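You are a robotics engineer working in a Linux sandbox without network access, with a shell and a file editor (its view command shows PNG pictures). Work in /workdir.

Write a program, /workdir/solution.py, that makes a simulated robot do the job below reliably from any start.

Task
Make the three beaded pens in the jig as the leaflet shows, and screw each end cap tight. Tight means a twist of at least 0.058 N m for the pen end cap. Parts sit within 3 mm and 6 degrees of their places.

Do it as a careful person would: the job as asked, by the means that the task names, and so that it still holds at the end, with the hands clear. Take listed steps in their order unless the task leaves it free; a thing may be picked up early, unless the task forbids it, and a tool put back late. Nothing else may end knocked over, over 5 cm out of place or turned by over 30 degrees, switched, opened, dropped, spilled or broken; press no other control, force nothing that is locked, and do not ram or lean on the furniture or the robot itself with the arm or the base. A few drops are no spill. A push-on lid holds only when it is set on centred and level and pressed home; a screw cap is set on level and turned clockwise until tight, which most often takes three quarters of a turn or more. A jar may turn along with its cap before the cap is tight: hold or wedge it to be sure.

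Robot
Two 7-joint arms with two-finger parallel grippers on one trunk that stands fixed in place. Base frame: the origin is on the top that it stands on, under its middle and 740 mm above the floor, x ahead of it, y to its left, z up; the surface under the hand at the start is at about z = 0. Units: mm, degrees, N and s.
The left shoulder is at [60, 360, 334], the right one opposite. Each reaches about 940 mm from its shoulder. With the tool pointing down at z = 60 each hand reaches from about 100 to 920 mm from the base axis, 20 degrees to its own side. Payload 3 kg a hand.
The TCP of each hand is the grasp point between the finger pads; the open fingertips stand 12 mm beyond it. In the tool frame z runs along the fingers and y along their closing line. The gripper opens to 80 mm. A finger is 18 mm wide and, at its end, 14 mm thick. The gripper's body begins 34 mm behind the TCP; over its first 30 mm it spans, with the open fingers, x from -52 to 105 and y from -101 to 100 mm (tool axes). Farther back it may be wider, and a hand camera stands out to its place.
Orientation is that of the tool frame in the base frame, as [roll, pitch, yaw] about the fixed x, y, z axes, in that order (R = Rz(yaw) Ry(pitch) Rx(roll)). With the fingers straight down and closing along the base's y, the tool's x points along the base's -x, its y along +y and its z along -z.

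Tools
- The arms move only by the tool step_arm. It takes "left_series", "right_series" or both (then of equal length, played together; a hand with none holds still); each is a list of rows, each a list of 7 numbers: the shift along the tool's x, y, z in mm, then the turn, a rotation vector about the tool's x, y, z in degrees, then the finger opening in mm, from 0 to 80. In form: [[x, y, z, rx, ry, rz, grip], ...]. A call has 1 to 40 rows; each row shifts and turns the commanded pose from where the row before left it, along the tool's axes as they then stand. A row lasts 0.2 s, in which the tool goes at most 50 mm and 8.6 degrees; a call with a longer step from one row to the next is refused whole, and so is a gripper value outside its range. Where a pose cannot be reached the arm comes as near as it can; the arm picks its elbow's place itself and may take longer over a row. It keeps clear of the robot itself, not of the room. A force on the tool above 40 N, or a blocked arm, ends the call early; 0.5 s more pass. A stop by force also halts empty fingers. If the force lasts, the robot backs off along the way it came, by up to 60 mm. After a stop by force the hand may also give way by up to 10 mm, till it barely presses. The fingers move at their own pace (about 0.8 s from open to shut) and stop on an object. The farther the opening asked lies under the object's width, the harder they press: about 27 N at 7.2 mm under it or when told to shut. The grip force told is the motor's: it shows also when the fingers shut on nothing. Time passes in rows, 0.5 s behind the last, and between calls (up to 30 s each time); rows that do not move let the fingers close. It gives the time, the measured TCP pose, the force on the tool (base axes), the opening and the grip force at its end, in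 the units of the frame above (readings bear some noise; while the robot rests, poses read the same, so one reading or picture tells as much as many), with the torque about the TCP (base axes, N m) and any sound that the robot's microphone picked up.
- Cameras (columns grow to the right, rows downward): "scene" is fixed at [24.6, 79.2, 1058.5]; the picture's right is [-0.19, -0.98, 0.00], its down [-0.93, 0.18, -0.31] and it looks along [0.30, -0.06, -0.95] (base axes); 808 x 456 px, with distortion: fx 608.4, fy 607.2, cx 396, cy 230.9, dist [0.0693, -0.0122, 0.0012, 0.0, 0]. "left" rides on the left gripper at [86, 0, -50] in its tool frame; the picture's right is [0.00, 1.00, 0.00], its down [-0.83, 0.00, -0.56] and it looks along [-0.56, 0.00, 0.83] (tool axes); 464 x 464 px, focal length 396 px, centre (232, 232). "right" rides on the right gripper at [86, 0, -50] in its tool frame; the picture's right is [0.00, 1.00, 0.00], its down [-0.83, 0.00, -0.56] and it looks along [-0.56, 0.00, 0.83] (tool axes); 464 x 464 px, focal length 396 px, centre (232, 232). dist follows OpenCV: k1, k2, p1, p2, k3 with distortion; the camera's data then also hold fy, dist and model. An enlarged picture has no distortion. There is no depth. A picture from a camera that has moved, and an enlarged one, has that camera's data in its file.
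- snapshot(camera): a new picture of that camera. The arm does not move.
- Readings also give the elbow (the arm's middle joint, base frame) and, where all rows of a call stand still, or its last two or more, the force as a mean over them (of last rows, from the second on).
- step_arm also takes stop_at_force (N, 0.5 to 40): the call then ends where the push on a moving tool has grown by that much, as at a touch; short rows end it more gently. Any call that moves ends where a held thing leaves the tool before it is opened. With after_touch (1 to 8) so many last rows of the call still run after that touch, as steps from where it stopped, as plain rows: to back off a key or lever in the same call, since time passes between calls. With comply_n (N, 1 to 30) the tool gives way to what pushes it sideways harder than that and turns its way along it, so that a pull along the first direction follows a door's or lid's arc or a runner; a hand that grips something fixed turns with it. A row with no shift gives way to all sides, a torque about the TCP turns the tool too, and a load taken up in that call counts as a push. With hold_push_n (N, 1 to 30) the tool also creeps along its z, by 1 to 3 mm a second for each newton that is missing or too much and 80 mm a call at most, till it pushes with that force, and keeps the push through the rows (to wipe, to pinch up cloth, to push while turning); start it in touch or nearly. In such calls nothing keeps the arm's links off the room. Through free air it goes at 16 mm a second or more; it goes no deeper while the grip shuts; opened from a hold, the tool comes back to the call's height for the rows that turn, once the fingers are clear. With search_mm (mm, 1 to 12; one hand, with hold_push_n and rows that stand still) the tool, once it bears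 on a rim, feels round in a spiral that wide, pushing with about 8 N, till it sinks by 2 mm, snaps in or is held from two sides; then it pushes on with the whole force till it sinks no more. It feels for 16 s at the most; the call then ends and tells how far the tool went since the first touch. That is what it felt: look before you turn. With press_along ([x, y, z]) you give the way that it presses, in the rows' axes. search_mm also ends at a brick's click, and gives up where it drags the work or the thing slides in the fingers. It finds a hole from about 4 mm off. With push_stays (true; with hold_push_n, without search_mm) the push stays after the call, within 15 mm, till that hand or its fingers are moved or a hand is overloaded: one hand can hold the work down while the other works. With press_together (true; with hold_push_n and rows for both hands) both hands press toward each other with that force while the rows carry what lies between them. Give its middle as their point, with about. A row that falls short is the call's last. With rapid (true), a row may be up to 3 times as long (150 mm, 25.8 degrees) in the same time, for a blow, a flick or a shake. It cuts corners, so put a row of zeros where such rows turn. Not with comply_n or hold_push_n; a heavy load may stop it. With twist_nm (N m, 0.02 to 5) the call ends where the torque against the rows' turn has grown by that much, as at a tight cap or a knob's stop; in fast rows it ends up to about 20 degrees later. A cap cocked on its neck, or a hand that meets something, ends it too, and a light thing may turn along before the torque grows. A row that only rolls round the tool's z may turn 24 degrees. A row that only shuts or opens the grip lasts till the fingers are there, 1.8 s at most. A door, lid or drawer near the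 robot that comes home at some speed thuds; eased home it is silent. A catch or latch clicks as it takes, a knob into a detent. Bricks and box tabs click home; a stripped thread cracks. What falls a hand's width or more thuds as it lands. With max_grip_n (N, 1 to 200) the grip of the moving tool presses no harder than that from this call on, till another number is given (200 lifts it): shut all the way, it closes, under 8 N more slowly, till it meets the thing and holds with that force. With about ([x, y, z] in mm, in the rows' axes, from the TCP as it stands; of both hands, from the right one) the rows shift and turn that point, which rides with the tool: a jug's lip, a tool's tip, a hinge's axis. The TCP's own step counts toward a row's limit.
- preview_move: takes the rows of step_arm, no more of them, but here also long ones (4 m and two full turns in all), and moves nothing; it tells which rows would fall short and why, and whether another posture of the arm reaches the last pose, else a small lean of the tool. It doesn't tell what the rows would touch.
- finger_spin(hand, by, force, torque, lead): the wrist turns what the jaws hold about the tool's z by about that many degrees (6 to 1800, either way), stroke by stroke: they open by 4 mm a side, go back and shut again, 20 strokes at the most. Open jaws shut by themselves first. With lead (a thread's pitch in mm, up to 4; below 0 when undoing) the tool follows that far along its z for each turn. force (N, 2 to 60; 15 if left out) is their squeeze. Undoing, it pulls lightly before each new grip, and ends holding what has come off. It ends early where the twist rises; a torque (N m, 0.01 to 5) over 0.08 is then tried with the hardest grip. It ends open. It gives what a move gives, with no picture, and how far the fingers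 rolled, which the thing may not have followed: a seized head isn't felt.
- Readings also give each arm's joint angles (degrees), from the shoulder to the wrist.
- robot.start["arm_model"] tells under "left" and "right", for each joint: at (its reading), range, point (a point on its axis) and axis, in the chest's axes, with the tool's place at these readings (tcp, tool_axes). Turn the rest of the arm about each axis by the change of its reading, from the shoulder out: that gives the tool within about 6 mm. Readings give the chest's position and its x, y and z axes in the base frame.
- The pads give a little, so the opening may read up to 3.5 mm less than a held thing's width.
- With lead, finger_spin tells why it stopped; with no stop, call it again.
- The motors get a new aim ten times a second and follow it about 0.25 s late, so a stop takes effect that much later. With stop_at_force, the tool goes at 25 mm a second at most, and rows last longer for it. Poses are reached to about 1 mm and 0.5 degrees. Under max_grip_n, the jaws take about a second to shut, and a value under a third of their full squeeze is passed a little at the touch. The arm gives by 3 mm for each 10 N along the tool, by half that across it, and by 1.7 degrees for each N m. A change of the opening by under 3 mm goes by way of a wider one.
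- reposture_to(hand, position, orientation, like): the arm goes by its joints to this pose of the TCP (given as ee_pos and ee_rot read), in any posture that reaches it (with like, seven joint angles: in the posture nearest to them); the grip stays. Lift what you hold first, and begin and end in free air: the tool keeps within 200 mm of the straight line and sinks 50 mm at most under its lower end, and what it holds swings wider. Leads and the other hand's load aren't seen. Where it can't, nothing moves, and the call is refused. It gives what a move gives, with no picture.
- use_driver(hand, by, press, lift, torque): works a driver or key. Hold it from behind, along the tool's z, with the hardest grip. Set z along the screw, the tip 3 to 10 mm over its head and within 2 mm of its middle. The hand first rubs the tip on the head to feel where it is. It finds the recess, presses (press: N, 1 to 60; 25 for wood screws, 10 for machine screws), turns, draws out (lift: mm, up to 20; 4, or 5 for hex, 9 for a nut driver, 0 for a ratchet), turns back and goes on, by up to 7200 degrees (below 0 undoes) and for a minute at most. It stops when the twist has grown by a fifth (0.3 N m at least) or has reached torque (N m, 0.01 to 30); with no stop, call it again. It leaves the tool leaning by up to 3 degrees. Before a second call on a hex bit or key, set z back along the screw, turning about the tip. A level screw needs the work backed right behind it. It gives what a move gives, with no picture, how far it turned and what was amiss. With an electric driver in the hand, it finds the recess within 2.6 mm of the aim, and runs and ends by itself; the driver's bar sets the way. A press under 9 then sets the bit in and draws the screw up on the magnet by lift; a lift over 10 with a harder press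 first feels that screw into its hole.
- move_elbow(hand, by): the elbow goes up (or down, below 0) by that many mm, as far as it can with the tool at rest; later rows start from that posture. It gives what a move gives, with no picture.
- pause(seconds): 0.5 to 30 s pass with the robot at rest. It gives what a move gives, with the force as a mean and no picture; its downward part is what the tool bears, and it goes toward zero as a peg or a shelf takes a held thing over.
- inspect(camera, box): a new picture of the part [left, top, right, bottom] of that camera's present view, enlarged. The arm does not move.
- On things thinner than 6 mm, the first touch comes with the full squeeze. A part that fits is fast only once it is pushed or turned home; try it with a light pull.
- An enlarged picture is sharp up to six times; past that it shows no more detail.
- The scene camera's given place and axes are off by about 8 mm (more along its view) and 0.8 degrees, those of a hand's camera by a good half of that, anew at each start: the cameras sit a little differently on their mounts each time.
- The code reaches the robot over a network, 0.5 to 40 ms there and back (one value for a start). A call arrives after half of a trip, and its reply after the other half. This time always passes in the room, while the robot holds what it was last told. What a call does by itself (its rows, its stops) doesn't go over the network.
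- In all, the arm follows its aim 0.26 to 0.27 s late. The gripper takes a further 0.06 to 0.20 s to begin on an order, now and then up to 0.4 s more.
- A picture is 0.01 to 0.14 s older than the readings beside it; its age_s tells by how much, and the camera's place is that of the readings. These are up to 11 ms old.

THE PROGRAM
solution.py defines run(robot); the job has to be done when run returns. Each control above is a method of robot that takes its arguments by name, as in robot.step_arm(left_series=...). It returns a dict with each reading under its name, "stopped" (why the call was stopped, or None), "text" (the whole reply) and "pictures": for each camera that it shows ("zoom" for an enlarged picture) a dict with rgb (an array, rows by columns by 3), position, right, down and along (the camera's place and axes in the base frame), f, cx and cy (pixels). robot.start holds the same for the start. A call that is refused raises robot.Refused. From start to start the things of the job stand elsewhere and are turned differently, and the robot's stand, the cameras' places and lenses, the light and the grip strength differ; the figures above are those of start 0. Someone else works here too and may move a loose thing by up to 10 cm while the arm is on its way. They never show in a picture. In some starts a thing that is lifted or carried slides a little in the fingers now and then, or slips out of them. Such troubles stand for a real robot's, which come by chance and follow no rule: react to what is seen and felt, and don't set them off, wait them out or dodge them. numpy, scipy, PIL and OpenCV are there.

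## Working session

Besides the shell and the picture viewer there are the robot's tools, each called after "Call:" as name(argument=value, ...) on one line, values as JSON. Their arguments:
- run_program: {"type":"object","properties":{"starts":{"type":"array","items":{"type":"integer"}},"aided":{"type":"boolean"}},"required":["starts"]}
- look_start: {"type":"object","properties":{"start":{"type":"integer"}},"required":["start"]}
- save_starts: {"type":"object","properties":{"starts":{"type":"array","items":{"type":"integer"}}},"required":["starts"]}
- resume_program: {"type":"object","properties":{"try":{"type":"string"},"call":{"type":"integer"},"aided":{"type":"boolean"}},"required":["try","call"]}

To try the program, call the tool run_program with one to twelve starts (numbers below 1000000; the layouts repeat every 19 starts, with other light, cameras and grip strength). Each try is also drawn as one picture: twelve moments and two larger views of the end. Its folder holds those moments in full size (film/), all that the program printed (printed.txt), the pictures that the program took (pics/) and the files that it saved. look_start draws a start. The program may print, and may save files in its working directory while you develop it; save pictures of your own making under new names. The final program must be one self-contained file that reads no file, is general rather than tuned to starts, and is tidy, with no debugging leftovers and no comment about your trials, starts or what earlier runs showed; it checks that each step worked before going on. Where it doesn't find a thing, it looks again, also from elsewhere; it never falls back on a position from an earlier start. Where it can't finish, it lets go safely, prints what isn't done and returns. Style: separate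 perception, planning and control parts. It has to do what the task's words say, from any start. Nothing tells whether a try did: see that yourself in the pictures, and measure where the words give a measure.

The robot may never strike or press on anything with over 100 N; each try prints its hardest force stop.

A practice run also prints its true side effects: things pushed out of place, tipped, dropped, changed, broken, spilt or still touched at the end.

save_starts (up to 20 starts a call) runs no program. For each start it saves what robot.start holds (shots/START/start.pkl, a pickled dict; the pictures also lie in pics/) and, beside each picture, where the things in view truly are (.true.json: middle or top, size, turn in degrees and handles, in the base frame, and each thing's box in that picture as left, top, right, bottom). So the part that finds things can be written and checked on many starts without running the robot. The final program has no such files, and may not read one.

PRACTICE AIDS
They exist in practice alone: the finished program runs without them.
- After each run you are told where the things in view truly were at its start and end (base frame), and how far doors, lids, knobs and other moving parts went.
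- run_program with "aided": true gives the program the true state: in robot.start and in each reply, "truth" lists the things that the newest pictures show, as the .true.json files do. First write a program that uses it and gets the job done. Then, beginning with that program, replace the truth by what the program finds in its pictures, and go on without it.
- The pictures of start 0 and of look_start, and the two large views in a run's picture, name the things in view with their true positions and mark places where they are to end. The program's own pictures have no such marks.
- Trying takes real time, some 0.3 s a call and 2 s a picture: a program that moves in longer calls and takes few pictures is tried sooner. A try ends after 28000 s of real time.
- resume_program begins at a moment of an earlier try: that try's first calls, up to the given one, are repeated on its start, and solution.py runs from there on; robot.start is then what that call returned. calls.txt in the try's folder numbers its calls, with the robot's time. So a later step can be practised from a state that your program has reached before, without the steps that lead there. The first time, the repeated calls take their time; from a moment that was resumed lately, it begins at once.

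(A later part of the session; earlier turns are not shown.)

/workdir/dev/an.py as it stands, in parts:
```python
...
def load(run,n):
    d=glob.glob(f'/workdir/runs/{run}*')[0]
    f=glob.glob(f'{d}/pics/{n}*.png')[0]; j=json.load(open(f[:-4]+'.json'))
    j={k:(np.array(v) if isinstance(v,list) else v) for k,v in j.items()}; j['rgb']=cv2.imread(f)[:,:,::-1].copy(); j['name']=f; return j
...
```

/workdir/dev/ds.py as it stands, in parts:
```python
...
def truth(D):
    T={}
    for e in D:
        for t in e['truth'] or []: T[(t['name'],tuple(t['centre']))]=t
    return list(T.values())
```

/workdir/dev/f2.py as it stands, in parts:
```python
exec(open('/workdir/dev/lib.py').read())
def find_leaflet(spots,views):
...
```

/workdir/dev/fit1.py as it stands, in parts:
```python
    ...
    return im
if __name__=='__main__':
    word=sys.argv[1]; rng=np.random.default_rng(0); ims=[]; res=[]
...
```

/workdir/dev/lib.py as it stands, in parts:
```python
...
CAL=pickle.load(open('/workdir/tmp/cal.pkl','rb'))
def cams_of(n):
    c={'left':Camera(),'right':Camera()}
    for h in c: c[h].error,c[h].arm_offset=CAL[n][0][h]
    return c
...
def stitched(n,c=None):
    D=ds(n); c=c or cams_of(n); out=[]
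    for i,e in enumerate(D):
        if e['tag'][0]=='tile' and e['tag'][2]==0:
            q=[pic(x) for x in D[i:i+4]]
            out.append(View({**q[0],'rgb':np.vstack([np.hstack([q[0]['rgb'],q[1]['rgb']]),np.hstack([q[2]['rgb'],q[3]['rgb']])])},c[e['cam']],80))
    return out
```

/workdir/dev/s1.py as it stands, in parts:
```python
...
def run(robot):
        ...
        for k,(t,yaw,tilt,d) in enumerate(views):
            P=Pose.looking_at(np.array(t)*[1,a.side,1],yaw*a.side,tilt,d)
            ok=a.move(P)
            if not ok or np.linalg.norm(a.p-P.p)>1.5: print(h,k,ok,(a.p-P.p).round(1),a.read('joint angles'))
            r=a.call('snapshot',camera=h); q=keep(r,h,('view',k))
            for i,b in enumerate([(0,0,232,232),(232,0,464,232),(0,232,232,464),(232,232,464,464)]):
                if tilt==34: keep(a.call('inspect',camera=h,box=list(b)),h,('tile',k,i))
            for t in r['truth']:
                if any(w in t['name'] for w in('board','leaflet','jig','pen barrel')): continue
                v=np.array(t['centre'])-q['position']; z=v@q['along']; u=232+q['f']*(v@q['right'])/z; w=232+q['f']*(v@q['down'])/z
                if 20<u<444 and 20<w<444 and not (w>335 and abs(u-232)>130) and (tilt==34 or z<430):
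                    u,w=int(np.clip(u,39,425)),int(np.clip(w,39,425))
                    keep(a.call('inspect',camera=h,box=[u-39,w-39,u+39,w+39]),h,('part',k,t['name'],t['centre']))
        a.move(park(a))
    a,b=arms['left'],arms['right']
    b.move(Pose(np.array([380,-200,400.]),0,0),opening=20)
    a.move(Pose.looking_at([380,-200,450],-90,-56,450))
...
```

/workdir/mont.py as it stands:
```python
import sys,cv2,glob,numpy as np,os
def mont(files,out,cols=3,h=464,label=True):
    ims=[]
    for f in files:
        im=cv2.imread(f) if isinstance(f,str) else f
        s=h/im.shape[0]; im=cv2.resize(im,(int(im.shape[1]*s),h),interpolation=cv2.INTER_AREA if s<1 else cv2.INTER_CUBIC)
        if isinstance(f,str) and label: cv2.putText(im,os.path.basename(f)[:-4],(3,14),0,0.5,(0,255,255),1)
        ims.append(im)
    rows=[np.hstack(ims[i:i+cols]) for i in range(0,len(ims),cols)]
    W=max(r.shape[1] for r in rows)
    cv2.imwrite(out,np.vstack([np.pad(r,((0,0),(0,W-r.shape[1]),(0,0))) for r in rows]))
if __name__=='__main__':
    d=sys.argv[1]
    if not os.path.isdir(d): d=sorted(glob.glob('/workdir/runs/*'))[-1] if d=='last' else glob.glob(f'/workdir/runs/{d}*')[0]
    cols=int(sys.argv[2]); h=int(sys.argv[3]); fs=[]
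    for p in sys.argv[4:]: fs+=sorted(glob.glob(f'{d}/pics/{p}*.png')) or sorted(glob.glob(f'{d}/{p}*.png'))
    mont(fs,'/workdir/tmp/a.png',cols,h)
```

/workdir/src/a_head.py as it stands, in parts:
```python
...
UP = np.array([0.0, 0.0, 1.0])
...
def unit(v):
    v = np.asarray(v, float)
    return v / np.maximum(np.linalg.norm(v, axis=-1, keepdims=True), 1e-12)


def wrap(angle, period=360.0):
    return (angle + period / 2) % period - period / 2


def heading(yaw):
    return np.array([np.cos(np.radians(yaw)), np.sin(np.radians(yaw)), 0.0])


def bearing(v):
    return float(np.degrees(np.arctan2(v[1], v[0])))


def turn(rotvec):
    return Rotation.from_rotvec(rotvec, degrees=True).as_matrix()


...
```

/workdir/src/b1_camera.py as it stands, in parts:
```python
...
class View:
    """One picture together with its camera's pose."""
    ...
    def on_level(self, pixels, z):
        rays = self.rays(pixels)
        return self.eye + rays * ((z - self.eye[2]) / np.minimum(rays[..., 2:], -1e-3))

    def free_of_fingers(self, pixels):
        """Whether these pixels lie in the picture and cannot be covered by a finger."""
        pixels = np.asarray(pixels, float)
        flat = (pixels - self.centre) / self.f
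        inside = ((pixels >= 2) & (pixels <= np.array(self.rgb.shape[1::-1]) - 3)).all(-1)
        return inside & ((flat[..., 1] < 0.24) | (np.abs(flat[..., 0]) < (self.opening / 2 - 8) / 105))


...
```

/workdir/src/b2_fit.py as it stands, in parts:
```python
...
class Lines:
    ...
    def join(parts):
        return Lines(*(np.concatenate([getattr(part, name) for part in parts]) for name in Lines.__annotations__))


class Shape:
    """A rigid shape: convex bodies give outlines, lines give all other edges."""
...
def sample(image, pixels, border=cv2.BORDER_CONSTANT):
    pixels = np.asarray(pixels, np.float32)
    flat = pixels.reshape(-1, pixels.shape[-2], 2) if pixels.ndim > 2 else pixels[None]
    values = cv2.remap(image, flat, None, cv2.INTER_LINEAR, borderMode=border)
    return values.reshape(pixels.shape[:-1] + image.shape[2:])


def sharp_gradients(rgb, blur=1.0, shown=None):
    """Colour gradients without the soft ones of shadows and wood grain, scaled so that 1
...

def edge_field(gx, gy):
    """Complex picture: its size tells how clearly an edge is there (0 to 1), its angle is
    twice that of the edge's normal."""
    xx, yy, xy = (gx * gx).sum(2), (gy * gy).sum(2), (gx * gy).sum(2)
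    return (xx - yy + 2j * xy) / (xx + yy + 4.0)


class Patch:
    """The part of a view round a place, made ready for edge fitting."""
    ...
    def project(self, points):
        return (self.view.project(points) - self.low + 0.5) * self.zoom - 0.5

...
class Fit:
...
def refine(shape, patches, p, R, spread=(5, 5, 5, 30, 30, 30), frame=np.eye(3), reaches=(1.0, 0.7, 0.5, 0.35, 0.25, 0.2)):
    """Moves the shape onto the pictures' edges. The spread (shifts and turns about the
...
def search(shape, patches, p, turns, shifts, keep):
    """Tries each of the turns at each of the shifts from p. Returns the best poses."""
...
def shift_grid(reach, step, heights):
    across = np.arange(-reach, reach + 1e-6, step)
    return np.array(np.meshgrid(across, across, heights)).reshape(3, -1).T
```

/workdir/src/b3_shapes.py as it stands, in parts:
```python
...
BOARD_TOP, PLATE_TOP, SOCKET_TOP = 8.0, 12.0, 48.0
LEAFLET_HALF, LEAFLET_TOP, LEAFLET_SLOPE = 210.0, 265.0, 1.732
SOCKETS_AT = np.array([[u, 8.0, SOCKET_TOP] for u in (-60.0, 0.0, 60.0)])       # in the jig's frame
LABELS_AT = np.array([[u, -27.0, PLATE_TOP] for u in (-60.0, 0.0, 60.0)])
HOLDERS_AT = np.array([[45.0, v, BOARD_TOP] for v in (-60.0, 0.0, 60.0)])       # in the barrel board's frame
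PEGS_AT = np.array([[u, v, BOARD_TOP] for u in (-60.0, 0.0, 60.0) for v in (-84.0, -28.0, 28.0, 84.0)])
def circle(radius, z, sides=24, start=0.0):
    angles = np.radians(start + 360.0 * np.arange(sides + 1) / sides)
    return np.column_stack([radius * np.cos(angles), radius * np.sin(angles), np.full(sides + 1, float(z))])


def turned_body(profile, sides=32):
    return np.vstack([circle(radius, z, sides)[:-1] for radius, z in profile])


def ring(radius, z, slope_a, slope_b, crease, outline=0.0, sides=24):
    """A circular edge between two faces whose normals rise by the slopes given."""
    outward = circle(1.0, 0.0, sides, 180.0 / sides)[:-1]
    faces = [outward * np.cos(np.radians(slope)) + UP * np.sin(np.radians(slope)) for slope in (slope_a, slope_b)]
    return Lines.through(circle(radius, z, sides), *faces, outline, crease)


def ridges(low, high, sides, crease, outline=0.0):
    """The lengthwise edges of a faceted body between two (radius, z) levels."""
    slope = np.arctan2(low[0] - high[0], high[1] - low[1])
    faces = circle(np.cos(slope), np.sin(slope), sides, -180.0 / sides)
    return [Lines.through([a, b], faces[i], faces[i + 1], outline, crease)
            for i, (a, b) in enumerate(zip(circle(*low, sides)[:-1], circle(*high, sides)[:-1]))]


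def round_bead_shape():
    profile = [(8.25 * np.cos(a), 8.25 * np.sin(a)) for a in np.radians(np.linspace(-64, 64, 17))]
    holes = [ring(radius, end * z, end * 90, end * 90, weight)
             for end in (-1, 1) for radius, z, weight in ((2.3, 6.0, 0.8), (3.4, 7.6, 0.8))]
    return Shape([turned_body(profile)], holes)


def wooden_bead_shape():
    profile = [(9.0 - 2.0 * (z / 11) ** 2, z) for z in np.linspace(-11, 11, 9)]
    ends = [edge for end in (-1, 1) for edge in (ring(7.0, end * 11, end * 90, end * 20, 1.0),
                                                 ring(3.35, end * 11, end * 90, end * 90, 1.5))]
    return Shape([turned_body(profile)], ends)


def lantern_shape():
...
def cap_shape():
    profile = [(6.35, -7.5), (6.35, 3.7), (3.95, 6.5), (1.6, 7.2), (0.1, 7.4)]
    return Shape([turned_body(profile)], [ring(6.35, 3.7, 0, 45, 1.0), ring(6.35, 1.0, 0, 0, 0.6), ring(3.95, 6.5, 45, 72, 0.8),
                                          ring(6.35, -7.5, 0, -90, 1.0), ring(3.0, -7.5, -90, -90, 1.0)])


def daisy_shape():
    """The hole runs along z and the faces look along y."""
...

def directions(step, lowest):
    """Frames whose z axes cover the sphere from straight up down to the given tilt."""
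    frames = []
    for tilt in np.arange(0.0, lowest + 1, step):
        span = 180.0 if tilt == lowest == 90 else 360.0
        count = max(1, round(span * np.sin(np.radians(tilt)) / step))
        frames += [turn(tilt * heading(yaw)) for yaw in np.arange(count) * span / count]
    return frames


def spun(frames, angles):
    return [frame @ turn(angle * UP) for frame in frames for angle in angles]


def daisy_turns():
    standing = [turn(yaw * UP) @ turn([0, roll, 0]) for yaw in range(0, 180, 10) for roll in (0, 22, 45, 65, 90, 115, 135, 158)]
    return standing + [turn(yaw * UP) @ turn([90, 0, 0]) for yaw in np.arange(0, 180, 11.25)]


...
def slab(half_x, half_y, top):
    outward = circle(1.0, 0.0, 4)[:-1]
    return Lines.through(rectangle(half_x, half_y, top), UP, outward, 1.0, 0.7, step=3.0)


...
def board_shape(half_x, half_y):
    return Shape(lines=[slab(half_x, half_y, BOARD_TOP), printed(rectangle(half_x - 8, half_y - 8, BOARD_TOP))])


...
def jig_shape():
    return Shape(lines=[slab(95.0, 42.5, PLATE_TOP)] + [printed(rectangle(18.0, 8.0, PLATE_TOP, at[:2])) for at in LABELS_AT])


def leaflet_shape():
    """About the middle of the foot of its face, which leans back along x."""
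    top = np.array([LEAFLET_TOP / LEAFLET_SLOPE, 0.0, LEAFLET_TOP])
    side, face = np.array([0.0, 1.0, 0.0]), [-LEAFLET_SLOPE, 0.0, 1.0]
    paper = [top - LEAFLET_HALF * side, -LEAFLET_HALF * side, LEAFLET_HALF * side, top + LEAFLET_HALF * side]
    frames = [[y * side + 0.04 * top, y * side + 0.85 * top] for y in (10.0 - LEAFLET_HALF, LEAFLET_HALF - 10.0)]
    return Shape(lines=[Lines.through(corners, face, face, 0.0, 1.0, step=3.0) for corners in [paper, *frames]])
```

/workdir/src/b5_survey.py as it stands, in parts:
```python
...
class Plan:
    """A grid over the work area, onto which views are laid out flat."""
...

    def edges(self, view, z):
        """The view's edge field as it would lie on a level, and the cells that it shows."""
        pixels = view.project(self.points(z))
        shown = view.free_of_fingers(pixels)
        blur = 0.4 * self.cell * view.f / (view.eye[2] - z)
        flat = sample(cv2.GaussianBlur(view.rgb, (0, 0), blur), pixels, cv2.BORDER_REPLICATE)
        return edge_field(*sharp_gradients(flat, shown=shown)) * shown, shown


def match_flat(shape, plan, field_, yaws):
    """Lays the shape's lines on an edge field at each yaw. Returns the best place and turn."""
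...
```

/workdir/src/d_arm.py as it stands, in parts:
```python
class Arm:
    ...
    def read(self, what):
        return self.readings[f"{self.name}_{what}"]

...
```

View /workdir/tmp/a.png

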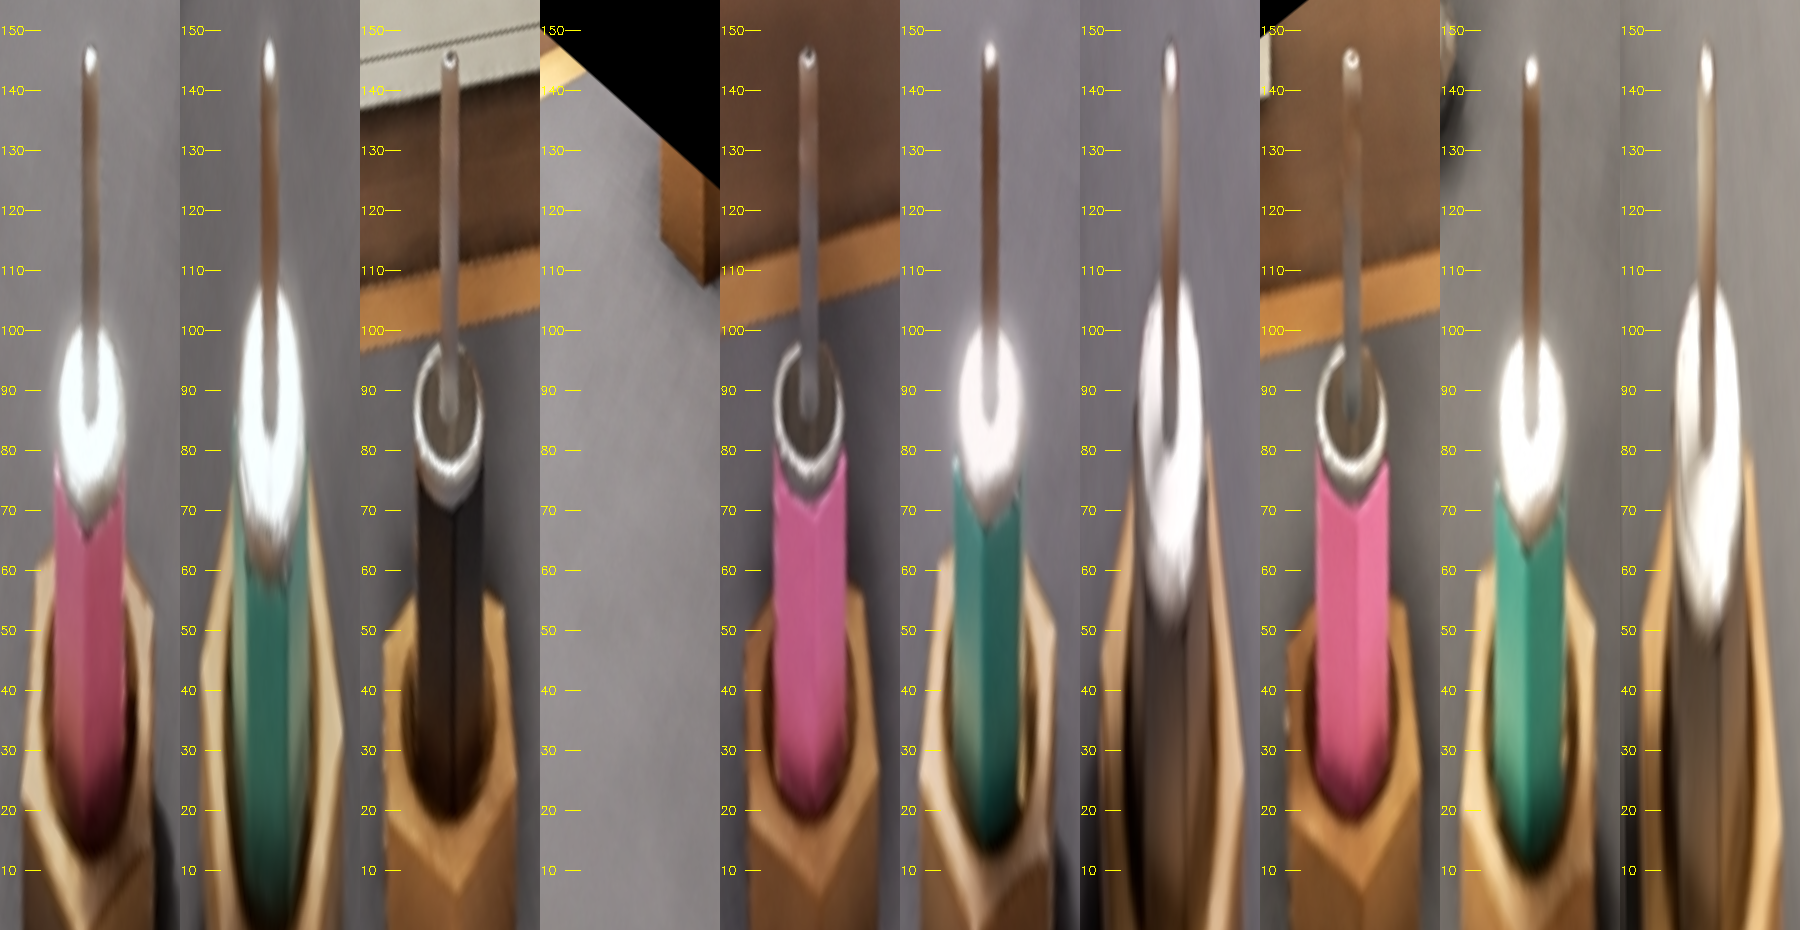

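```bash
cd /workdir && python3 - <<'E'
s=open('/workdir/src/b3_shapes.py').read()
s=s.replace('''def directions(step''','''def barrel_shape(sunk=0.0, beaded=0.0):
    """About its middle; a corner points along x. It may stand in a hole that deep and carry
    beads that high."""
    foot, shoulder = (6.65, sunk - BARREL_HALF), (6.65, 5.5)

    def hides(at, sight):
        rises = np.array([[0.0], [0.15], [0.3], [0.5], [0.75], [1.0]]) * (COLLAR_TOP + beaded - at[:, 2])
        ahead = at + sight * (rises / np.maximum(sight[:, 2], 0.05))[..., None]
        within = np.hypot(ahead[..., 0], ahead[..., 1]) < 9.0
        return (within & (ahead[..., 2] >= COLLAR_TOP) & (rises > 0)).any(0)

    rod = turned_body([(1.5, COLLAR_TOP), (1.5, BARREL_HALF - 1.0), (0.9, BARREL_HALF)], 16)
    lines = [*ridges(foot, shoulder, 6, 0.35, 0.6), ring(*shoulder, 0, 90, 0.6, 0.6, sides=6),
             ring(5.8, COLLAR_TOP, 0, 90, 0.6, 1.0), ring(0.9, BARREL_HALF, 55, 90, 2.0, sides=12)]
    return Shape([rod], lines, hides if beaded else None)


def directions(step''',1)
s=s.replace('''SOCKETS_AT = ''','''BARREL_HALF, COLLAR_TOP = 69.0, 10.6
SOCKETS_AT = ''',1)
open('/workdir/src/b3_shapes.py','w').write(s)
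E
cat > src/b4_scene.py <<'E'


# ======================================================================================
# Perception: what is known of the scene
# ======================================================================================

@dataclass(frozen=True, eq=False)
class Kind:
    """A kind of part. Its own z runs along its hole, or along a barrel toward the rod's tip."""
    name: str
    shape: Shape
    turns: list                 # the ways it may lie
    radius: float
    length: float
    colours: tuple
    period: float = 0.0         # it looks the same when turned by this much; 0 if round
    reversible: bool = True


ROUND = Kind("round bead", round_bead_shape(), directions(15, 90), 8.25, 15.0,
             ("red", "orange", "yellow", "green", "blue", "purple", "pink", "black"))
WOODEN = Kind("wooden bead", wooden_bead_shape(), directions(18, 90), 9.0, 22.0, ("brown",))
LANTERN = Kind("lantern bead", lantern_shape(), spun(directions(18, 90), (0, 15, 30)), 10.5, 22.0, ("gold",), 45.0)
DAISY = Kind("daisy bead", daisy_shape(), daisy_turns(), 11.3, 22.0, ("white",), 180.0)
CAP = Kind("end cap", cap_shape(), directions(18, 180), 6.35, 15.0, ("chrome",), reversible=False)
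BARREL = Kind("barrel", barrel_shape(), [], 6.65, 2 * BARREL_HALF, ("pink", "teal", "black"), 60.0, reversible=False)

COLOURS = {  # hue, its spread, then the ranges of saturation and value
    "red": (-4, 7, 0.5, 1.0, 0.3, 1.0), "orange": (38, 6, 0.4, 1.0, 0.5, 1.0), "yellow": (53, 6, 0.3, 1.0, 0.5, 1.0),
    "green": (146, 12, 0.3, 1.0, 0.25, 1.0), "teal": (174, 12, 0.15, 1.0, 0.2, 1.0), "blue": (206, 12, 0.3, 1.0, 0.3, 1.0),
    "purple": (283, 14, 0.3, 1.0, 0.25, 1.0), "pink": (332, 12, 0.12, 0.62, 0.5, 1.0), "black": (0, 999, 0.0, 1.0, 0.0, 0.24),
    "brown": (20, 12, 0.1, 0.8, 0.12, 0.75), "gold": (39, 10, 0.35, 0.95, 0.35, 1.0), "white": (0, 999, 0.0, 0.25, 0.55, 1.0),
    "chrome": (0, 999, 0.0, 0.35, 0.25, 1.0)}


def colour_at(views, place, radius):
    """Hue, saturation and value of what the views show round a place."""
    spots = shift_grid(radius, radius / 4, [0.0])[:, :2]
    spots = spots[np.hypot(*spots.T) <= radius]
    rgb = np.median([sample(view.rgb, view.project(place + spots @ view.axes.T[:2])) for view in views], axis=(0, 1))
    return cv2.cvtColor(np.float32([[rgb / 255]]), cv2.COLOR_RGB2HSV)[0, 0]


def colour_misfit(hsv, name):
    """About 1 at the edge of what passes for the named colour."""
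    hue, spread, *ranges = COLOURS[name]
    beyond = [max(low - x, x - high, 0.0) / 0.06 for x, low, high in zip(hsv[1:], ranges[::2], ranges[1::2])]
    return float(np.linalg.norm([wrap(hsv[0] - hue) / spread, *beyond]))


@dataclass(frozen=True)
class Column:
    """An obstacle that stands on the table: a rectangle grown by a radius, up to a top
    that may rise along its own x."""
    at: np.ndarray
    top: float
    radius: float = 0.0
    half: tuple = (0.0, 0.0)
    yaw: float = 0.0
    slope: float = 0.0

    def distance(self, points):
        (c, s, _), dx, dy = heading(self.yaw), points[..., 0] - self.at[0], points[..., 1] - self.at[1]
        x = c * dx + s * dy
        u, v = np.abs(x) - self.half[0], np.abs(c * dy - s * dx) - self.half[1]
        beside = np.hypot(np.maximum(u, 0), np.maximum(v, 0)) + np.minimum(np.maximum(u, v), 0) - self.radius
        above = (points[..., 2] - self.top - self.slope * np.clip(x, -self.half[0], self.half[0])) / np.hypot(1, self.slope)
        return np.hypot(np.maximum(beside, 0), np.maximum(above, 0)) + np.minimum(np.maximum(beside, above), 0)


def distance_to(columns, points, horizon=60.0):
    """How far each point is from the nearest column, up to the horizon."""
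    flat = points.reshape(-1, 3)
    low, high = flat.min(0), flat.max(0)
    nearest = np.full(points.shape[:-1], horizon, np.float32)
    for column in columns:
        gap = np.linalg.norm(np.clip(column.at[:2], low[:2], high[:2]) - column.at[:2]) - np.hypot(*column.half) - column.radius
        if max(gap, low[2] - column.top - column.slope * column.half[0]) < horizon:
            nearest = np.minimum(nearest, column.distance(points))
    return nearest


def in_sight(columns, eye, place, girth=4.0, skip=14.0):
    steps = np.arange(skip, max(np.linalg.norm(eye - place) - 20, skip + 1), 4.0)
    return distance_to(columns, place + steps[:, None] * unit(eye - place), 2 * girth + 1).min() > girth


@dataclass(eq=False)
class Part:
    kind: Kind
    p: np.ndarray
    R: np.ndarray
    hsv: np.ndarray
    support: float = 0.0

    @property
    def axis(self):
        return self.R[:, 2]

    def columns(self):
        points = self.p + self.kind.shape.points @ self.R.T
        if self.kind is BARREL and self.axis[2] > 0.9:
            return [Column(self.p, self.p[2] + COLLAR_TOP, 8.0), Column(self.p + BARREL_HALF * self.axis, points[:, 2].max(), 3.0)]
        centre, size, yaw = cv2.minAreaRect(points[:, :2].astype(np.float32))
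        radius = 0.5 * min(size) * (1.0 if self.kind is ROUND or self.axis[2] > 0.95 else 0.4)
        return [Column(np.array(centre), points[:, 2].max(), radius, (size[0] / 2 - radius, size[1] / 2 - radius), yaw)]


@dataclass(eq=False)
class Pen:
    """One of the jig's three places and what has been put there, from the barrel up."""
    colour: str
    index: int
    stack: list = field(default_factory=list)
    barrel: Part = None

    @property
    def beaded(self):
        return sum(kind.length for kind in self.stack if kind not in (BARREL, CAP))


@dataclass(eq=False)
class Scene:
    fixed: list                 # the robot's own feet
    peg_board: Fit = None
    barrel_board: Fit = None
    jig: Fit = None
    leaflet: Fit = None
    pens: list = field(default_factory=list)
    parts: list = field(default_factory=list)

    def socket(self, pen):
        return self.jig.p + self.jig.R @ SOCKETS_AT[pen.index]

    def holders(self):
        return self.barrel_board.p + HOLDERS_AT @ self.barrel_board.R.T

    def slabs(self):
        sizes = ((self.peg_board, BOARD_TOP, (100, 120)), (self.barrel_board, BOARD_TOP, (100, 100)), (self.jig, PLATE_TOP, (95, 42.5)))
        return [Column(fit.p, top, 0.0, half, bearing(fit.R[:, 0])) for fit, top, half in sizes]

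    def level(self, place):
        """The height of what one would stand a thing on there."""
        return max([slab.top for slab in self.slabs() if slab.distance(place * [1, 1, 0]) < 0], default=0.0)

    def pegs(self):
        pegs = self.peg_board.p + PEGS_AT @ self.peg_board.R.T
        pins = self.barrel_board.p + (HOLDERS_AT * [-1, 1, 1]) @ self.barrel_board.R.T
        return ([Column(at, 13.0, 4.8) for at in pegs] + [Column(at, 27.0, 1.8) for at in pegs]
                + [Column(at, 14.0, 1.5) for at in pins])

    def tall_furniture(self):
        run, yaw = LEAFLET_TOP / LEAFLET_SLOPE, bearing(self.leaflet.R[:, 0])
        return [*self.fixed, *(Column(at, 38.0, 12.0) for at in self.holders()),
                *(Column(self.socket(pen), SOCKET_TOP, 12.0) for pen in self.pens),
                Column(self.leaflet.p + run / 2 * heading(yaw), LEAFLET_TOP / 2, 0.0, (run / 2, LEAFLET_HALF + 5), yaw, LEAFLET_SLOPE),
                Column(self.leaflet.p + (run + 20) * heading(yaw), LEAFLET_TOP, 0.0, (22, LEAFLET_HALF + 5), yaw)]

    def pen_columns(self, pen):
        if not pen.barrel:
            return []
        top = pen.barrel.p[2] + COLLAR_TOP + pen.beaded
        capped = [Column(pen.barrel.p + BARREL_HALF * pen.barrel.axis, pen.barrel.p[2] + BARREL_HALF + 11, 7.0)]
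        return pen.barrel.columns() + [Column(pen.barrel.p, top, 12.0)] * (pen.beaded > 0) + capped * (CAP in pen.stack)

    def obstacles(self, but=None):
        """Everything that stands on the table, but for the given part or pen."""
        return [*self.slabs(), *self.pegs(), *self.tall_furniture(),
                *(column for part in self.parts if part is not but for column in part.columns()),
                *(column for pen in self.pens if pen is not but for column in self.pen_columns(pen))]

    def screens(self, but=None):
        """The obstacles that are tall enough to hide a part."""
        return [column for column in self.obstacles(but) if column.top > 35]

    def candidates(self, kind, colour):
        """The loose parts that pass for what is asked, the likeliest first."""
        parts = [part for part in self.parts if part.kind is kind]
        misfits = np.array([[colour_misfit(part.hsv, name) for name in kind.colours] for part in parts]).reshape(len(parts), len(kind.colours))
        if len(kind.colours) > 1:
            rows, columns = optimize.linear_sum_assignment(np.minimum(misfits, 3.0) ** 2 - [[part.support] for part in parts] if parts else misfits)
            return [parts[i] for i, j in zip(rows, columns) if kind.colours[j] == colour and misfits[i, j] < 2.5]
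        return sorted(parts, key=lambda part: -part.support)
E
cat >> src/b5_survey.py <<'E'


def find_flat_furniture(scene, views):
    """Finds the two boards and the jig in views from above."""
    plan = Plan(2.0)
    fields, shown = zip(*(plan.edges(view, BOARD_TOP) for view in views))
    field_ = sum(fields) / np.maximum(np.sum(shown, 0), 1)
    field_ = ndimage.gaussian_filter(field_.real, 0.8) + 1j * ndimage.gaussian_filter(field_.imag, 0.8)
    fits = []
    for shape, yaws in ((board_shape(100, 120), range(-90, 90, 3)), (board_shape(100, 100), range(-45, 45, 3)), (jig_shape(), range(0, 360, 4))):
        p, R = match_flat(shape, plan, field_, yaws)
        patches = [Patch(view, p, 150) for view in sorted(views, key=lambda view: np.linalg.norm(view.eye - p))[:4]]
        fits.append(refine(shape, patches, p, R, spread=(5, 5, 0, 0, 0, 5), reaches=(3, 2, 1.2, 0.8, 0.5, 0.5)))
        field_ = field_ * (np.abs((plan.points(0) - p) @ R)[..., :2] > np.abs(shape.points[:, :2]).max(0) + 3).any(-1)
    scene.peg_board, scene.barrel_board, scene.jig = fits


def find_leaflet(spots, views):
    """Finds the leaflet's face among the spots, then its sides in the views."""
    spots = spots[(np.abs(spots - [500, 0, 145]) < [300, 600, 120]).all(1)]
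    best = (0, 0.0, 0.0)
    for yaw in np.arange(-60, 60, 0.5):
        feet = np.sort(spots @ heading(yaw) - spots[:, 2] / LEAFLET_SLOPE)
        counts = np.searchsorted(feet, feet + 3.0) - np.arange(len(feet))
        best = max(best, (counts.max(), yaw, feet[counts.argmax()] + 1.5)) if len(feet) else best
    count, yaw, foot = best
    if count < 30:
        return None
    R, shape = turn(yaw * UP), leaflet_shape()
    x, y, z = (spots @ R).T
    low, high = np.percentile(y[np.abs(x - z / LEAFLET_SLOPE - foot) < 2], [2, 98])
    patches = [Patch(view, R @ [foot + 60, (low + high) / 2, 100], 500) for view in views]
    middles = np.arange(min(high - LEAFLET_HALF, (low + high) / 2) - 5, max(low + LEAFLET_HALF, (low + high) / 2) + 10, 5.0)
    return max((refine(shape, patches, R @ [foot, middle, 0], R, (2, 5, 0, 0, 0, 0.5), R, (3, 1.5, 0.8)) for middle in middles),
               key=lambda fit: fit.evidence)


def read_labels(jig, views):
    """The jig's three places, each with its label's colour."""
    hsv = [colour_at([view for view in views if view.free_of_fingers(view.project(at))], at, 5.0) for at in jig.p + LABELS_AT @ jig.R.T]
    misfits = [[min(colour_misfit(x, name), 4.0) if name != "black" else 2.0 for name in BARREL.colours] for x in hsv]
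    return [Pen(BARREL.colours[j], i) for i, j in zip(*optimize.linear_sum_assignment(misfits))]


def round_spots(view, level=12.0):
    """Places where the view shows a small closed outline, and how clearly."""
    corners = view.on_level(np.array(view.rgb.shape[1::-1]) * [[0, 0], [0, 1], [1, 0], [1, 1]], level)[:, :2]
    plan = Plan(0.9, np.maximum(corners.min(0), [40, -700]), np.minimum(corners.max(0), [680, 700]))
    field_, shown = plan.edges(view, level)
    x, y = np.meshgrid(*2 * [plan.cell * np.arange(-17, 18)])
    score = np.zeros(plan.size, np.float32)
    for radius in (5.5, 6.5, 8.3, 10.0, 11.5):
        band = np.exp(-0.5 * ((np.hypot(x, y) - radius) / (0.12 * radius)) ** 2)
        wanted = np.exp(2j * np.arctan2(y, x)) * band / band.sum()
        score = np.maximum(score, sum(cv2.filter2D(take(field_).astype(np.float32), -1, take(wanted)) for take in (np.real, np.imag)))
    peaks = (score == ndimage.maximum_filter(score, 13)) & (score > 0.13) & shown
    return list(zip(score[peaks], plan.points(level)[peaks]))


def identify(scene, views, place):
    """The small part that the views show near a place, if any."""
    place = np.append(place[:2], scene.level(place) + 9.0)
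    screens = scene.screens()
    views = [view for view in views if view.free_of_fingers(view.project(place + 11 * circle(1, 0, 6))).all() and in_sight(screens, view.eye, place)]
    views = sorted(views, key=lambda view: np.linalg.norm(view.eye - place))[:3]
    if not views:
        return None
    patches, hsv, found = [Patch(view, place, 22) for view in views], colour_at(views, place, 6.0), []
    for kind in (ROUND, WOODEN, LANTERN, DAISY, CAP):
        if min(colour_misfit(hsv, name) for name in kind.colours) < 3.0:
            starts = search(kind.shape, patches, place, kind.turns[::1 if kind in (DAISY,) else 2], shift_grid(5.0, 1.0, (-2.0, 1.5)), 3)
            fit = max((refine(kind.shape, patches, *start, spread=(5, 5, 1.5, 30, 30, 30), reaches=(1.0, 0.6, 0.4, 0.3)) for start in starts),
                      key=lambda fit: fit.evidence)
            part = Part(kind, fit.p, fit.R, colour_at(views, fit.p, 0.75 * kind.radius), fit.support)
            misfit = min(colour_misfit(part.hsv, name) for name in kind.colours)
            found.append((fit.evidence, misfit, part))
    return found
E
cat > dev/f3.py <<'E'
exec(open('/workdir/dev/lib.py').read())
FIXED=[Column(np.array([60,360.]),400,72,(0,23)),Column(np.array([60,-360.]),400,72,(0,23)),Column(np.array([4,0.]),400,50)]
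def scene_of(n):
    D=ds(n); c=cams_of(n)
    V=[View(pic(e),c[e['cam']],80) for e in D if e['tag'][0]=='view']
    sc=Scene(FIXED); top=[v for v in V if v.axes[2,2]<-0.95]
    find_flat_furniture(sc,top); sc.leaflet=find_leaflet(CAL[n][1],[v for i,v in enumerate(V) if i%8>=3]); sc.pens=read_labels(sc.jig,top)
    return sc
if __name__=='__main__':
  res={}
  for n in STARTS:
    sc=scene_of(n); T=[t for t in truth(ds(n)) if not any(w in t['name'] for w in('board','leaflet','jig','pen barrel'))]
    for at in sc.holders(): sc.parts.append(Part(BARREL,at+[0,0,69],np.eye(3),None))
    t0=time.time(); V=stitched(n); S=[]; scr=sc.screens()
    for v in V: S+=[(s,p) for s,p in round_spots(v) if in_sight(scr,v.eye,p,2) and distance_to(scr,p[None])[0]>3]
    S.sort(key=lambda x:-x[0]); C=[]
    for s,p in S:
        if all(np.linalg.norm(p-q)>9 for _,q in C): C.append((s,p))
    pegs=sc.pegs()
    out=[]
    for s,p in C:
        t=min(T,key=lambda t:np.linalg.norm(p[:2]-t['centre'][:2])); d=np.linalg.norm(p[:2]-t['centre'][:2])
        out.append(f"{s:.2f}"+(t['name'].replace('round ','').replace('pen end ','')[:3]+f'{d:.0f}' if d<9 else 'P' if distance_to(pegs,p[None])[0]<2 else '?'))
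    miss=[t['name'] for t in T if all(np.linalg.norm(p[:2]-t['centre'][:2])>9 for s,p in C)]
    print(n,[p.colour for p in sc.pens]==['pink','teal','black'],'%.1fs'%(time.time()-t0),len(C),' '.join(out[:34]),'MISS',miss)
    res[n]=(sc.peg_board,sc.barrel_board,sc.jig,sc.leaflet,C)
  pickle.dump({n:([(f.p,f.R) for f in r[:4]],r[4]) for n,r in res.items()},open('tmp/cand.pkl','wb'))
E
python3 dev/f3.py
```

```text
0 True 12.6s 636 0.91pin1 0.91woo1 0.91gre0 0.90pur0 0.88blu1 0.86P 0.85ora1 0.85red1 0.83P 0.79gol3 0.77cap1 0.72P 0.72P 0.68P 0.68P 0.68P 0.65cap2 0.65cap2 0.64P 0.59P 0.59P 0.56P 0.56P 0.52dai2 0.50? 0.50? 0.50? 0.44? 0.44? 0.44? 0.39? 0.39? 0.37? 0.35? MISS []
2 True 10.8s 613 0.93ora1 0.93gol1 0.92pur2 0.91gre1 0.89woo6 0.89blu2 0.87P 0.87pin2 0.87red0 0.85P 0.76cap1 0.75P 0.73P 0.69P 0.69cap1 0.66P 0.63P 0.62P 0.62P 0.61? 0.61cap2 0.60P 0.60P 0.59P 0.56? 0.53dai8 0.48? 0.47? 0.44? 0.40? 0.38? 0.37ora9 0.36? 0.35? MISS []
4 True 9.1s 598 0.90blu1 0.90woo1 0.89gre3 0.89pin1 0.88P 0.86gol7 0.83P 0.81pur1 0.81red2 0.81ora2 0.75gol7 0.75gol8 0.72P 0.71P 0.69P 0.67cap3 0.63cap3 0.63P 0.63P 0.63P 0.62cap3 0.61P 0.60P 0.58P 0.57P 0.54dai7 0.54? 0.52? 0.51? 0.49? 0.47dai2 0.43? 0.43? 0.43? MISS []
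8 True 11.7s 627 0.93pur1 0.92red1 0.91woo1 0.90ora1 0.90P 0.89pin1 0.88gre1 0.87P 0.85gol4 0.84blu2 0.73cap0 0.72cap3 0.72P 0.71P 0.70P 0.70cap1 0.69P 0.68P 0.68P 0.65P 0.63P 0.62P 0.60P 0.52? 0.51? 0.51? 0.51? 0.49dai3 0.44? 0.43? 0.42? 0.41? 0.40? 0.38? MISS []
9 True 11.9s 612 0.90gre1 0.89pin1 0.89ora1 0.89red0 0.89pur1 0.89blu2 0.88P 0.87woo4 0.80P 0.79dai3 0.74P 0.74P 0.71P 0.69P 0.69P 0.68P 0.67cap3 0.66cap3 0.66P 0.66P 0.65P 0.62P 0.61gol1 0.60cap3 0.55woo8 0.52? 0.50? 0.49? 0.48? 0.44? 0.43? 0.42? 0.37? 0.36? MISS []
10 True 12.7s 628 0.93red2 0.93ora1 0.92pin3 0.92blu1 0.90woo6 0.90pur1 0.89P 0.87P 0.84woo5 0.80cap3 0.77gre1 0.77cap1 0.72woo8 0.71cap3 0.70P 0.68P 0.67P 0.66P 0.65gol3 0.63P 0.63P 0.63P 0.63P 0.62P 0.61P 0.52dai3 0.49? 0.48? 0.47? 0.46? 0.45? 0.42? 0.41? 0.41? MISS []
11 True 11.6s 601 0.92gol2 0.92red2 0.92ora1 0.92gre2 0.91woo2 0.91blu0 0.89P 0.87pur2 0.87pin2 0.84P 0.73P 0.71P 0.70P 0.70P 0.69cap1 0.66P 0.65cap1 0.64P 0.63P 0.63P 0.60cap5 0.60P 0.58P 0.56dai7 0.56? 0.54dai7 0.53? 0.50gol9 0.43? 0.43? 0.42? 0.41? 0.41? 0.38? MISS []
13 True 11.0s 564 0.93ora0 0.92woo3 0.92gre1 0.92red0 0.91pur5 0.91blu2 0.90yel4 0.88gol5 0.88pin2 0.81bla4 0.77? 0.76woo7 0.74P 0.71P 0.69P 0.69P 0.67cap2 0.67P 0.67gol5 0.67cap1 0.66P 0.63cap2 0.63P 0.60P 0.56P 0.52? 0.51? 0.51? 0.48dai2 0.42? 0.41? 0.41? 0.40? 0.39? MISS []
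14 True 11.2s 603 0.93pur1 0.93woo1 0.92gre1 0.92pin1 0.90ora0 0.90blu1 0.89yel2 0.83bla2 0.81red1 0.81gol4 0.72P 0.72P 0.70P 0.68P 0.67cap1 0.66P 0.65P 0.65P 0.65P 0.65P 0.61cap4 0.59P 0.58cap4 0.52dai3 0.50? 0.50? 0.45dai7 0.43? 0.42? 0.41? 0.40? 0.39? 0.38? 0.38? MISS []
16 True 10.0s 581 0.93pur2 0.93woo1 0.92ora1 0.91red0 0.90yel2 0.89pin2 0.89gol1 0.88blu5 0.88gre1 0.88bla1 0.73P 0.71P 0.70P 0.69P 0.67P 0.66P 0.62cap3 0.61P 0.61cap1 0.60P 0.60cap2 0.58P 0.54dai1 0.54P 0.53? 0.53? 0.50? 0.47? 0.44? 0.42? 0.42dai8 0.40? 0.37? 0.36? MISS []
17 True 8.6s 598 0.93red1 0.93blu1 0.92gre0 0.91pur1 0.90woo3 0.89P 0.88gol8 0.85ora1 0.83gol3 0.81P 0.80pin2 0.76? 0.70P 0.70P 0.69P 0.68P 0.68P 0.68P 0.68P 0.65cap1 0.64cap3 0.61cap2 0.61P 0.61P 0.60P 0.60P 0.58? 0.56dai7 0.51? 0.51? 0.51? 0.41? 0.41? 0.41? MISS []
18 True 9.0s 586 0.92red1 0.92gol2 0.91pin1 0.90P 0.88pur2 0.87woo5 0.87blu2 0.86P 0.85P 0.85ora3 0.80gre3 0.79woo4 0.69P 0.65P 0.62P 0.61P 0.59P 0.59P 0.59cap2 0.58cap1 0.58P 0.58cap3 0.56dai3 0.51P 0.50? 0.50? 0.44? 0.43? 0.42? 0.41? 0.40? 0.37? 0.36? 0.34? MISS []
```

```bash
cd /workdir && python3 - <<'E'
s=open('/workdir/src/b2_fit.py').read()
s=s.replace('def edge_field(gx, gy):','def edge_field(gx, gy, faint=2.0):').replace('(xx + yy + 4.0)','(xx + yy + faint ** 2)')
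open('/workdir/src/b2_fit.py','w').write(s)
s=open('/workdir/src/b5_survey.py').read()
s=s.replace('def edges(self, view, z):','def edges(self, view, z, faint=2.0):').replace('sharp_gradients(flat, shown=shown))','sharp_gradients(flat, shown=shown), faint)')
old=s[s.index('def round_spots'):s.index('def identify')]
new='''def round_spots(scene, view, level=12.0):
    """Places where the view shows a small closed outline, and how clearly."""
    corners = view.on_level(np.array(view.rgb.shape[1::-1]) * [[0, 0], [0, 1], [1, 0], [1, 1]], level)[:, :2]
    plan = Plan(0.9, np.maximum(corners.min(0), [40, -700]), np.minimum(corners.max(0), [680, 700]))
    field_, shown = plan.edges(view, level, faint=FAINT)
    x, y = np.meshgrid(*2 * [plan.cell * np.arange(-17, 18)])
    scores = []
    for radius in (5.0, 6.5, 8.3, 10.0, 11.5):
        band = np.exp(-0.5 * ((np.hypot(x, y) - radius) / (0.12 * radius)) ** 2)
        wanted = np.exp(2j * np.arctan2(y, x)) * band / band.sum()
        scores.append(sum(cv2.filter2D(take(field_).astype(np.float32), -1, take(wanted)) for take in (np.real, np.imag)))
    score = np.max(scores, 0)
    peaks = (score == ndimage.maximum_filter(score, 13)) & (score > THR) & shown
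    screens, pegs, spots = scene.screens(), scene.pegs(), []
    for clear, small, place in zip(score[peaks], np.argmax(scores, 0)[peaks] < 2, plan.points(level)[peaks]):
        if in_sight(screens, view.eye, place, 2.0) and not (small and distance_to(pegs, place) < 1.5):
            spots.append((clear, view.on_level(view.project(place), scene.level(place) + level)))
    return spots


'''
s=s.replace(old,new)
open('/workdir/src/b5_survey.py','w').write(s)
E
cat > dev/f4.py <<'E'
exec(open('/workdir/dev/f3.py').read().split('if __name__')[0])
K=pickle.load(open('tmp/cand.pkl','rb'))
def cached_scene(n):
    sc=Scene(FIXED,*[Fit(*x) for x in K[n][0]]); sc.pens=[Pen(c,i) for i,c in enumerate(BARREL.colours)]
    for at in sc.holders(): sc.parts.append(Part(BARREL,at+[0,0,69],np.eye(3),None))
    return sc
def small_truth(n): return [t for t in truth(ds(n)) if not any(w in t['name'] for w in('board','leaflet','jig','pen barrel'))]
if __name__=='__main__':
  FAINT=float(sys.argv[1]); THR=0.12
  for n in STARTS:
    sc=cached_scene(n); T=small_truth(n)
    t0=time.time(); V=stitched(n); S=[]
    for v in V: S+=round_spots(sc,v)
    S.sort(key=lambda x:-x[0]); C=[]
    for s,p in S:
        if all(np.linalg.norm((p-q)[:2])>10 for _,q in C): C.append((s,p))
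    pegs=sc.pegs(); out=[]
    for s,p in C:
        t=min(T,key=lambda t:np.linalg.norm(p[:2]-t['centre'][:2])); d=np.linalg.norm(p[:2]-t['centre'][:2])
        out.append(f"{s:.2f}"[1:]+(t['name'].replace('round ','').replace('pen end ','')[:3]+f'{d:.0f}' if d<9 else 'P' if distance_to(pegs,p[None])[0]<2 else '?'))
    miss=[t['name'] for t in T if all(np.linalg.norm(p[:2]-t['centre'][:2])>9 for s,p in C)]
    print(n,'%.1fs'%(time.time()-t0),len(C),' '.join(out[7:26]),'MISS',miss)
E
python3 dev/f4.py 5 & python3 dev/f4.py 9 > tmp/o.txt; wait; cat tmp/o.txt
```

```text
0 9.0s 283 .67red1 .65ora2 .60cap1 .58P .54cap2 .48cap2 .43dai5 .39? .38? .38? .34? .30? .28? .28? .27? .27? .27? .27? .27? MISS []
2 8.9s 272 .69blu2 .66cap1 .62red0 .59cap2 .50P .47? .43? .43dai8 .43cap1 .36dai3 .34? .33? .33? .29? .28gol9 .27? .26? .25? .25? MISS []
4 8.5s 279 .57cap3 .56pur2 .55red1 .53P .47cap2 .46cap3 .44dai7 .39? .39? .38? .37? .31? .31? .30? .27? .27? .26? .26? .26gol8 MISS []
8 8.6s 285 .67gre1 .64blu2 .60cap1 .59P .58cap0 .53cap1 .45? .42dai8 .38? .37? .30? .27? .26? .26? .25? .25? .25? .25? .24? MISS []
9 8.2s 279 .65red0 .57gol3 .55cap3 .51dai1 .50cap1 .49cap2 .41? .39woo8 .38? .37? .35? .28? .27? .26? .26? .25? .25? .25? .25? MISS []
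10 8.3s 283 .66cap3 .65cap1 .58gre1 .55P .47gol2 .46cap1 .41? .39dai1 .38? .36? .36? .32? .31? .28? .27? .27? .25? .24? .24? MISS []
11 7.9s 275 .68pin2 .64pur0 .54cap1 .52P .47cap1 .46dai7 .40cap2 .40dai6 .39? .38? .29? .28? .27? .27? .26? .25? .25? .24? .24? MISS []
13 7.9s 257 .71pin2 .70red1 .58cap2 .53cap1 .52bla1 .48cap1 .38? .38? .35dai2 .34? .34? .27? .27? .27? .26? .26? .25? .25? .25? MISS []
14 7.2s 257 .71blu1 .55cap3 .54bla1 .53red0 .49cap2 .42cap2 .39dai3 .38? .36? .34dai8 .30? .29? .29? .26? .25? .25? .25? .25? .24? MISS []
16 8.9s 290 .68blu1 .67gre0 .59bla1 .59cap3 .50cap4 .49cap0 .44dai7 .43? .40? .40? .36? .31? .29? .28? .27? .26? .26? .26? .25? MISS []
17 7.5s 265 .65ora1 .63pin2 .57cap2 .57P .52cap2 .51cap2 .48dai7 .46? .39? .38? .38? .29? .29? .29? .27? .26? .26? .25? .25? MISS []
18 8.9s 265 .66pur1 .57gre5 .56P .48cap2 .48cap2 .46cap1 .39dai2 .36? .36? .29? .28? .27? .27? .26? .26? .26? .26? .25? .25? MISS []
0 7.7s 96 .45pur1 .45red1 .44cap2 .44cap1 .42P .38dai5 .36cap2 .32dai8 .25? .24? .24? .23? .23? .22? .22? .21? .19? .19? .19? MISS []
2 7.2s 102 .49pur2 .49cap2 .48blu2 .43P .37red2 .34? .31dai8 .30cap1 .28dai3 .26woo9 .25? .23? .23? .23? .23? .22? .21? .21? .20? MISS []
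4 6.9s 95 .45gre2 .38P .37cap3 .36cap1 .35pur2 .34dai8 .33red2 .29dai4 .26? .26? .24? .23? .22? .21? .21? .21? .21? .20? .20? MISS []
8 7.3s 98 .46cap1 .45blu3 .44gre3 .42cap0 .41P .39cap2 .38? .38dai8 .25? .25? .25? .24? .23? .22? .22? .22? .21? .20? .19? MISS []
9 6.9s 101 .45cap3 .43pur3 .41red2 .38cap2 .34cap1 .31dai1 .28? .25? .25? .24? .23? .23woo8 .22? .22? .22? .22? .21? .19? .19? MISS []
10 7.3s 91 .50cap3 .45pur2 .42gre3 .41P .35gol4 .34cap1 .32dai1 .31? .24? .23? .23? .23? .22? .22? .21? .20? .20? .19? .19? MISS []
11 5.9s 98 .47gre2 .46pur3 .42cap1 .37P .33dai7 .33cap1 .31dai7 .31cap2 .25? .24? .23? .22? .22? .22? .21? .21? .20? .20? .19? MISS []
13 7.0s 90 .48red1 .47pur5 .46bla1 .45cap2 .44cap1 .35cap1 .28dai2 .25? .24? .23gol8 .23? .22? .22? .22? .21? .20? .20? .19? .19? MISS []
14 6.5s 93 .47pin1 .43bla2 .43cap3 .40cap3 .32dai8 .31red1 .30dai5 .29cap3 .25? .24? .23? .21? .21? .21? .21? .21? .21? .20? .20? MISS []
16 6.8s 90 .47cap3 .46bla1 .46ora1 .44gre0 .41cap1 .38cap2 .37dai7 .35? .27? .25? .24? .22? .22? .22? .21? .21? .20? .20? .20? MISS []
17 6.4s 103 .47cap2 .45pin2 .45ora1 .40P .39cap2 .38cap2 .37dai7 .34? .25? .24? .24? .24? .22? .21? .21? .21? .21? .20? .20? MISS []
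18 6.3s 90 .47pin1 .42P .40gre5 .39cap2 .37cap2 .36cap2 .30dai6 .24? .24? .23? .23? .23? .22? .22? .21? .21? .21? .20? .20? MISS []
```

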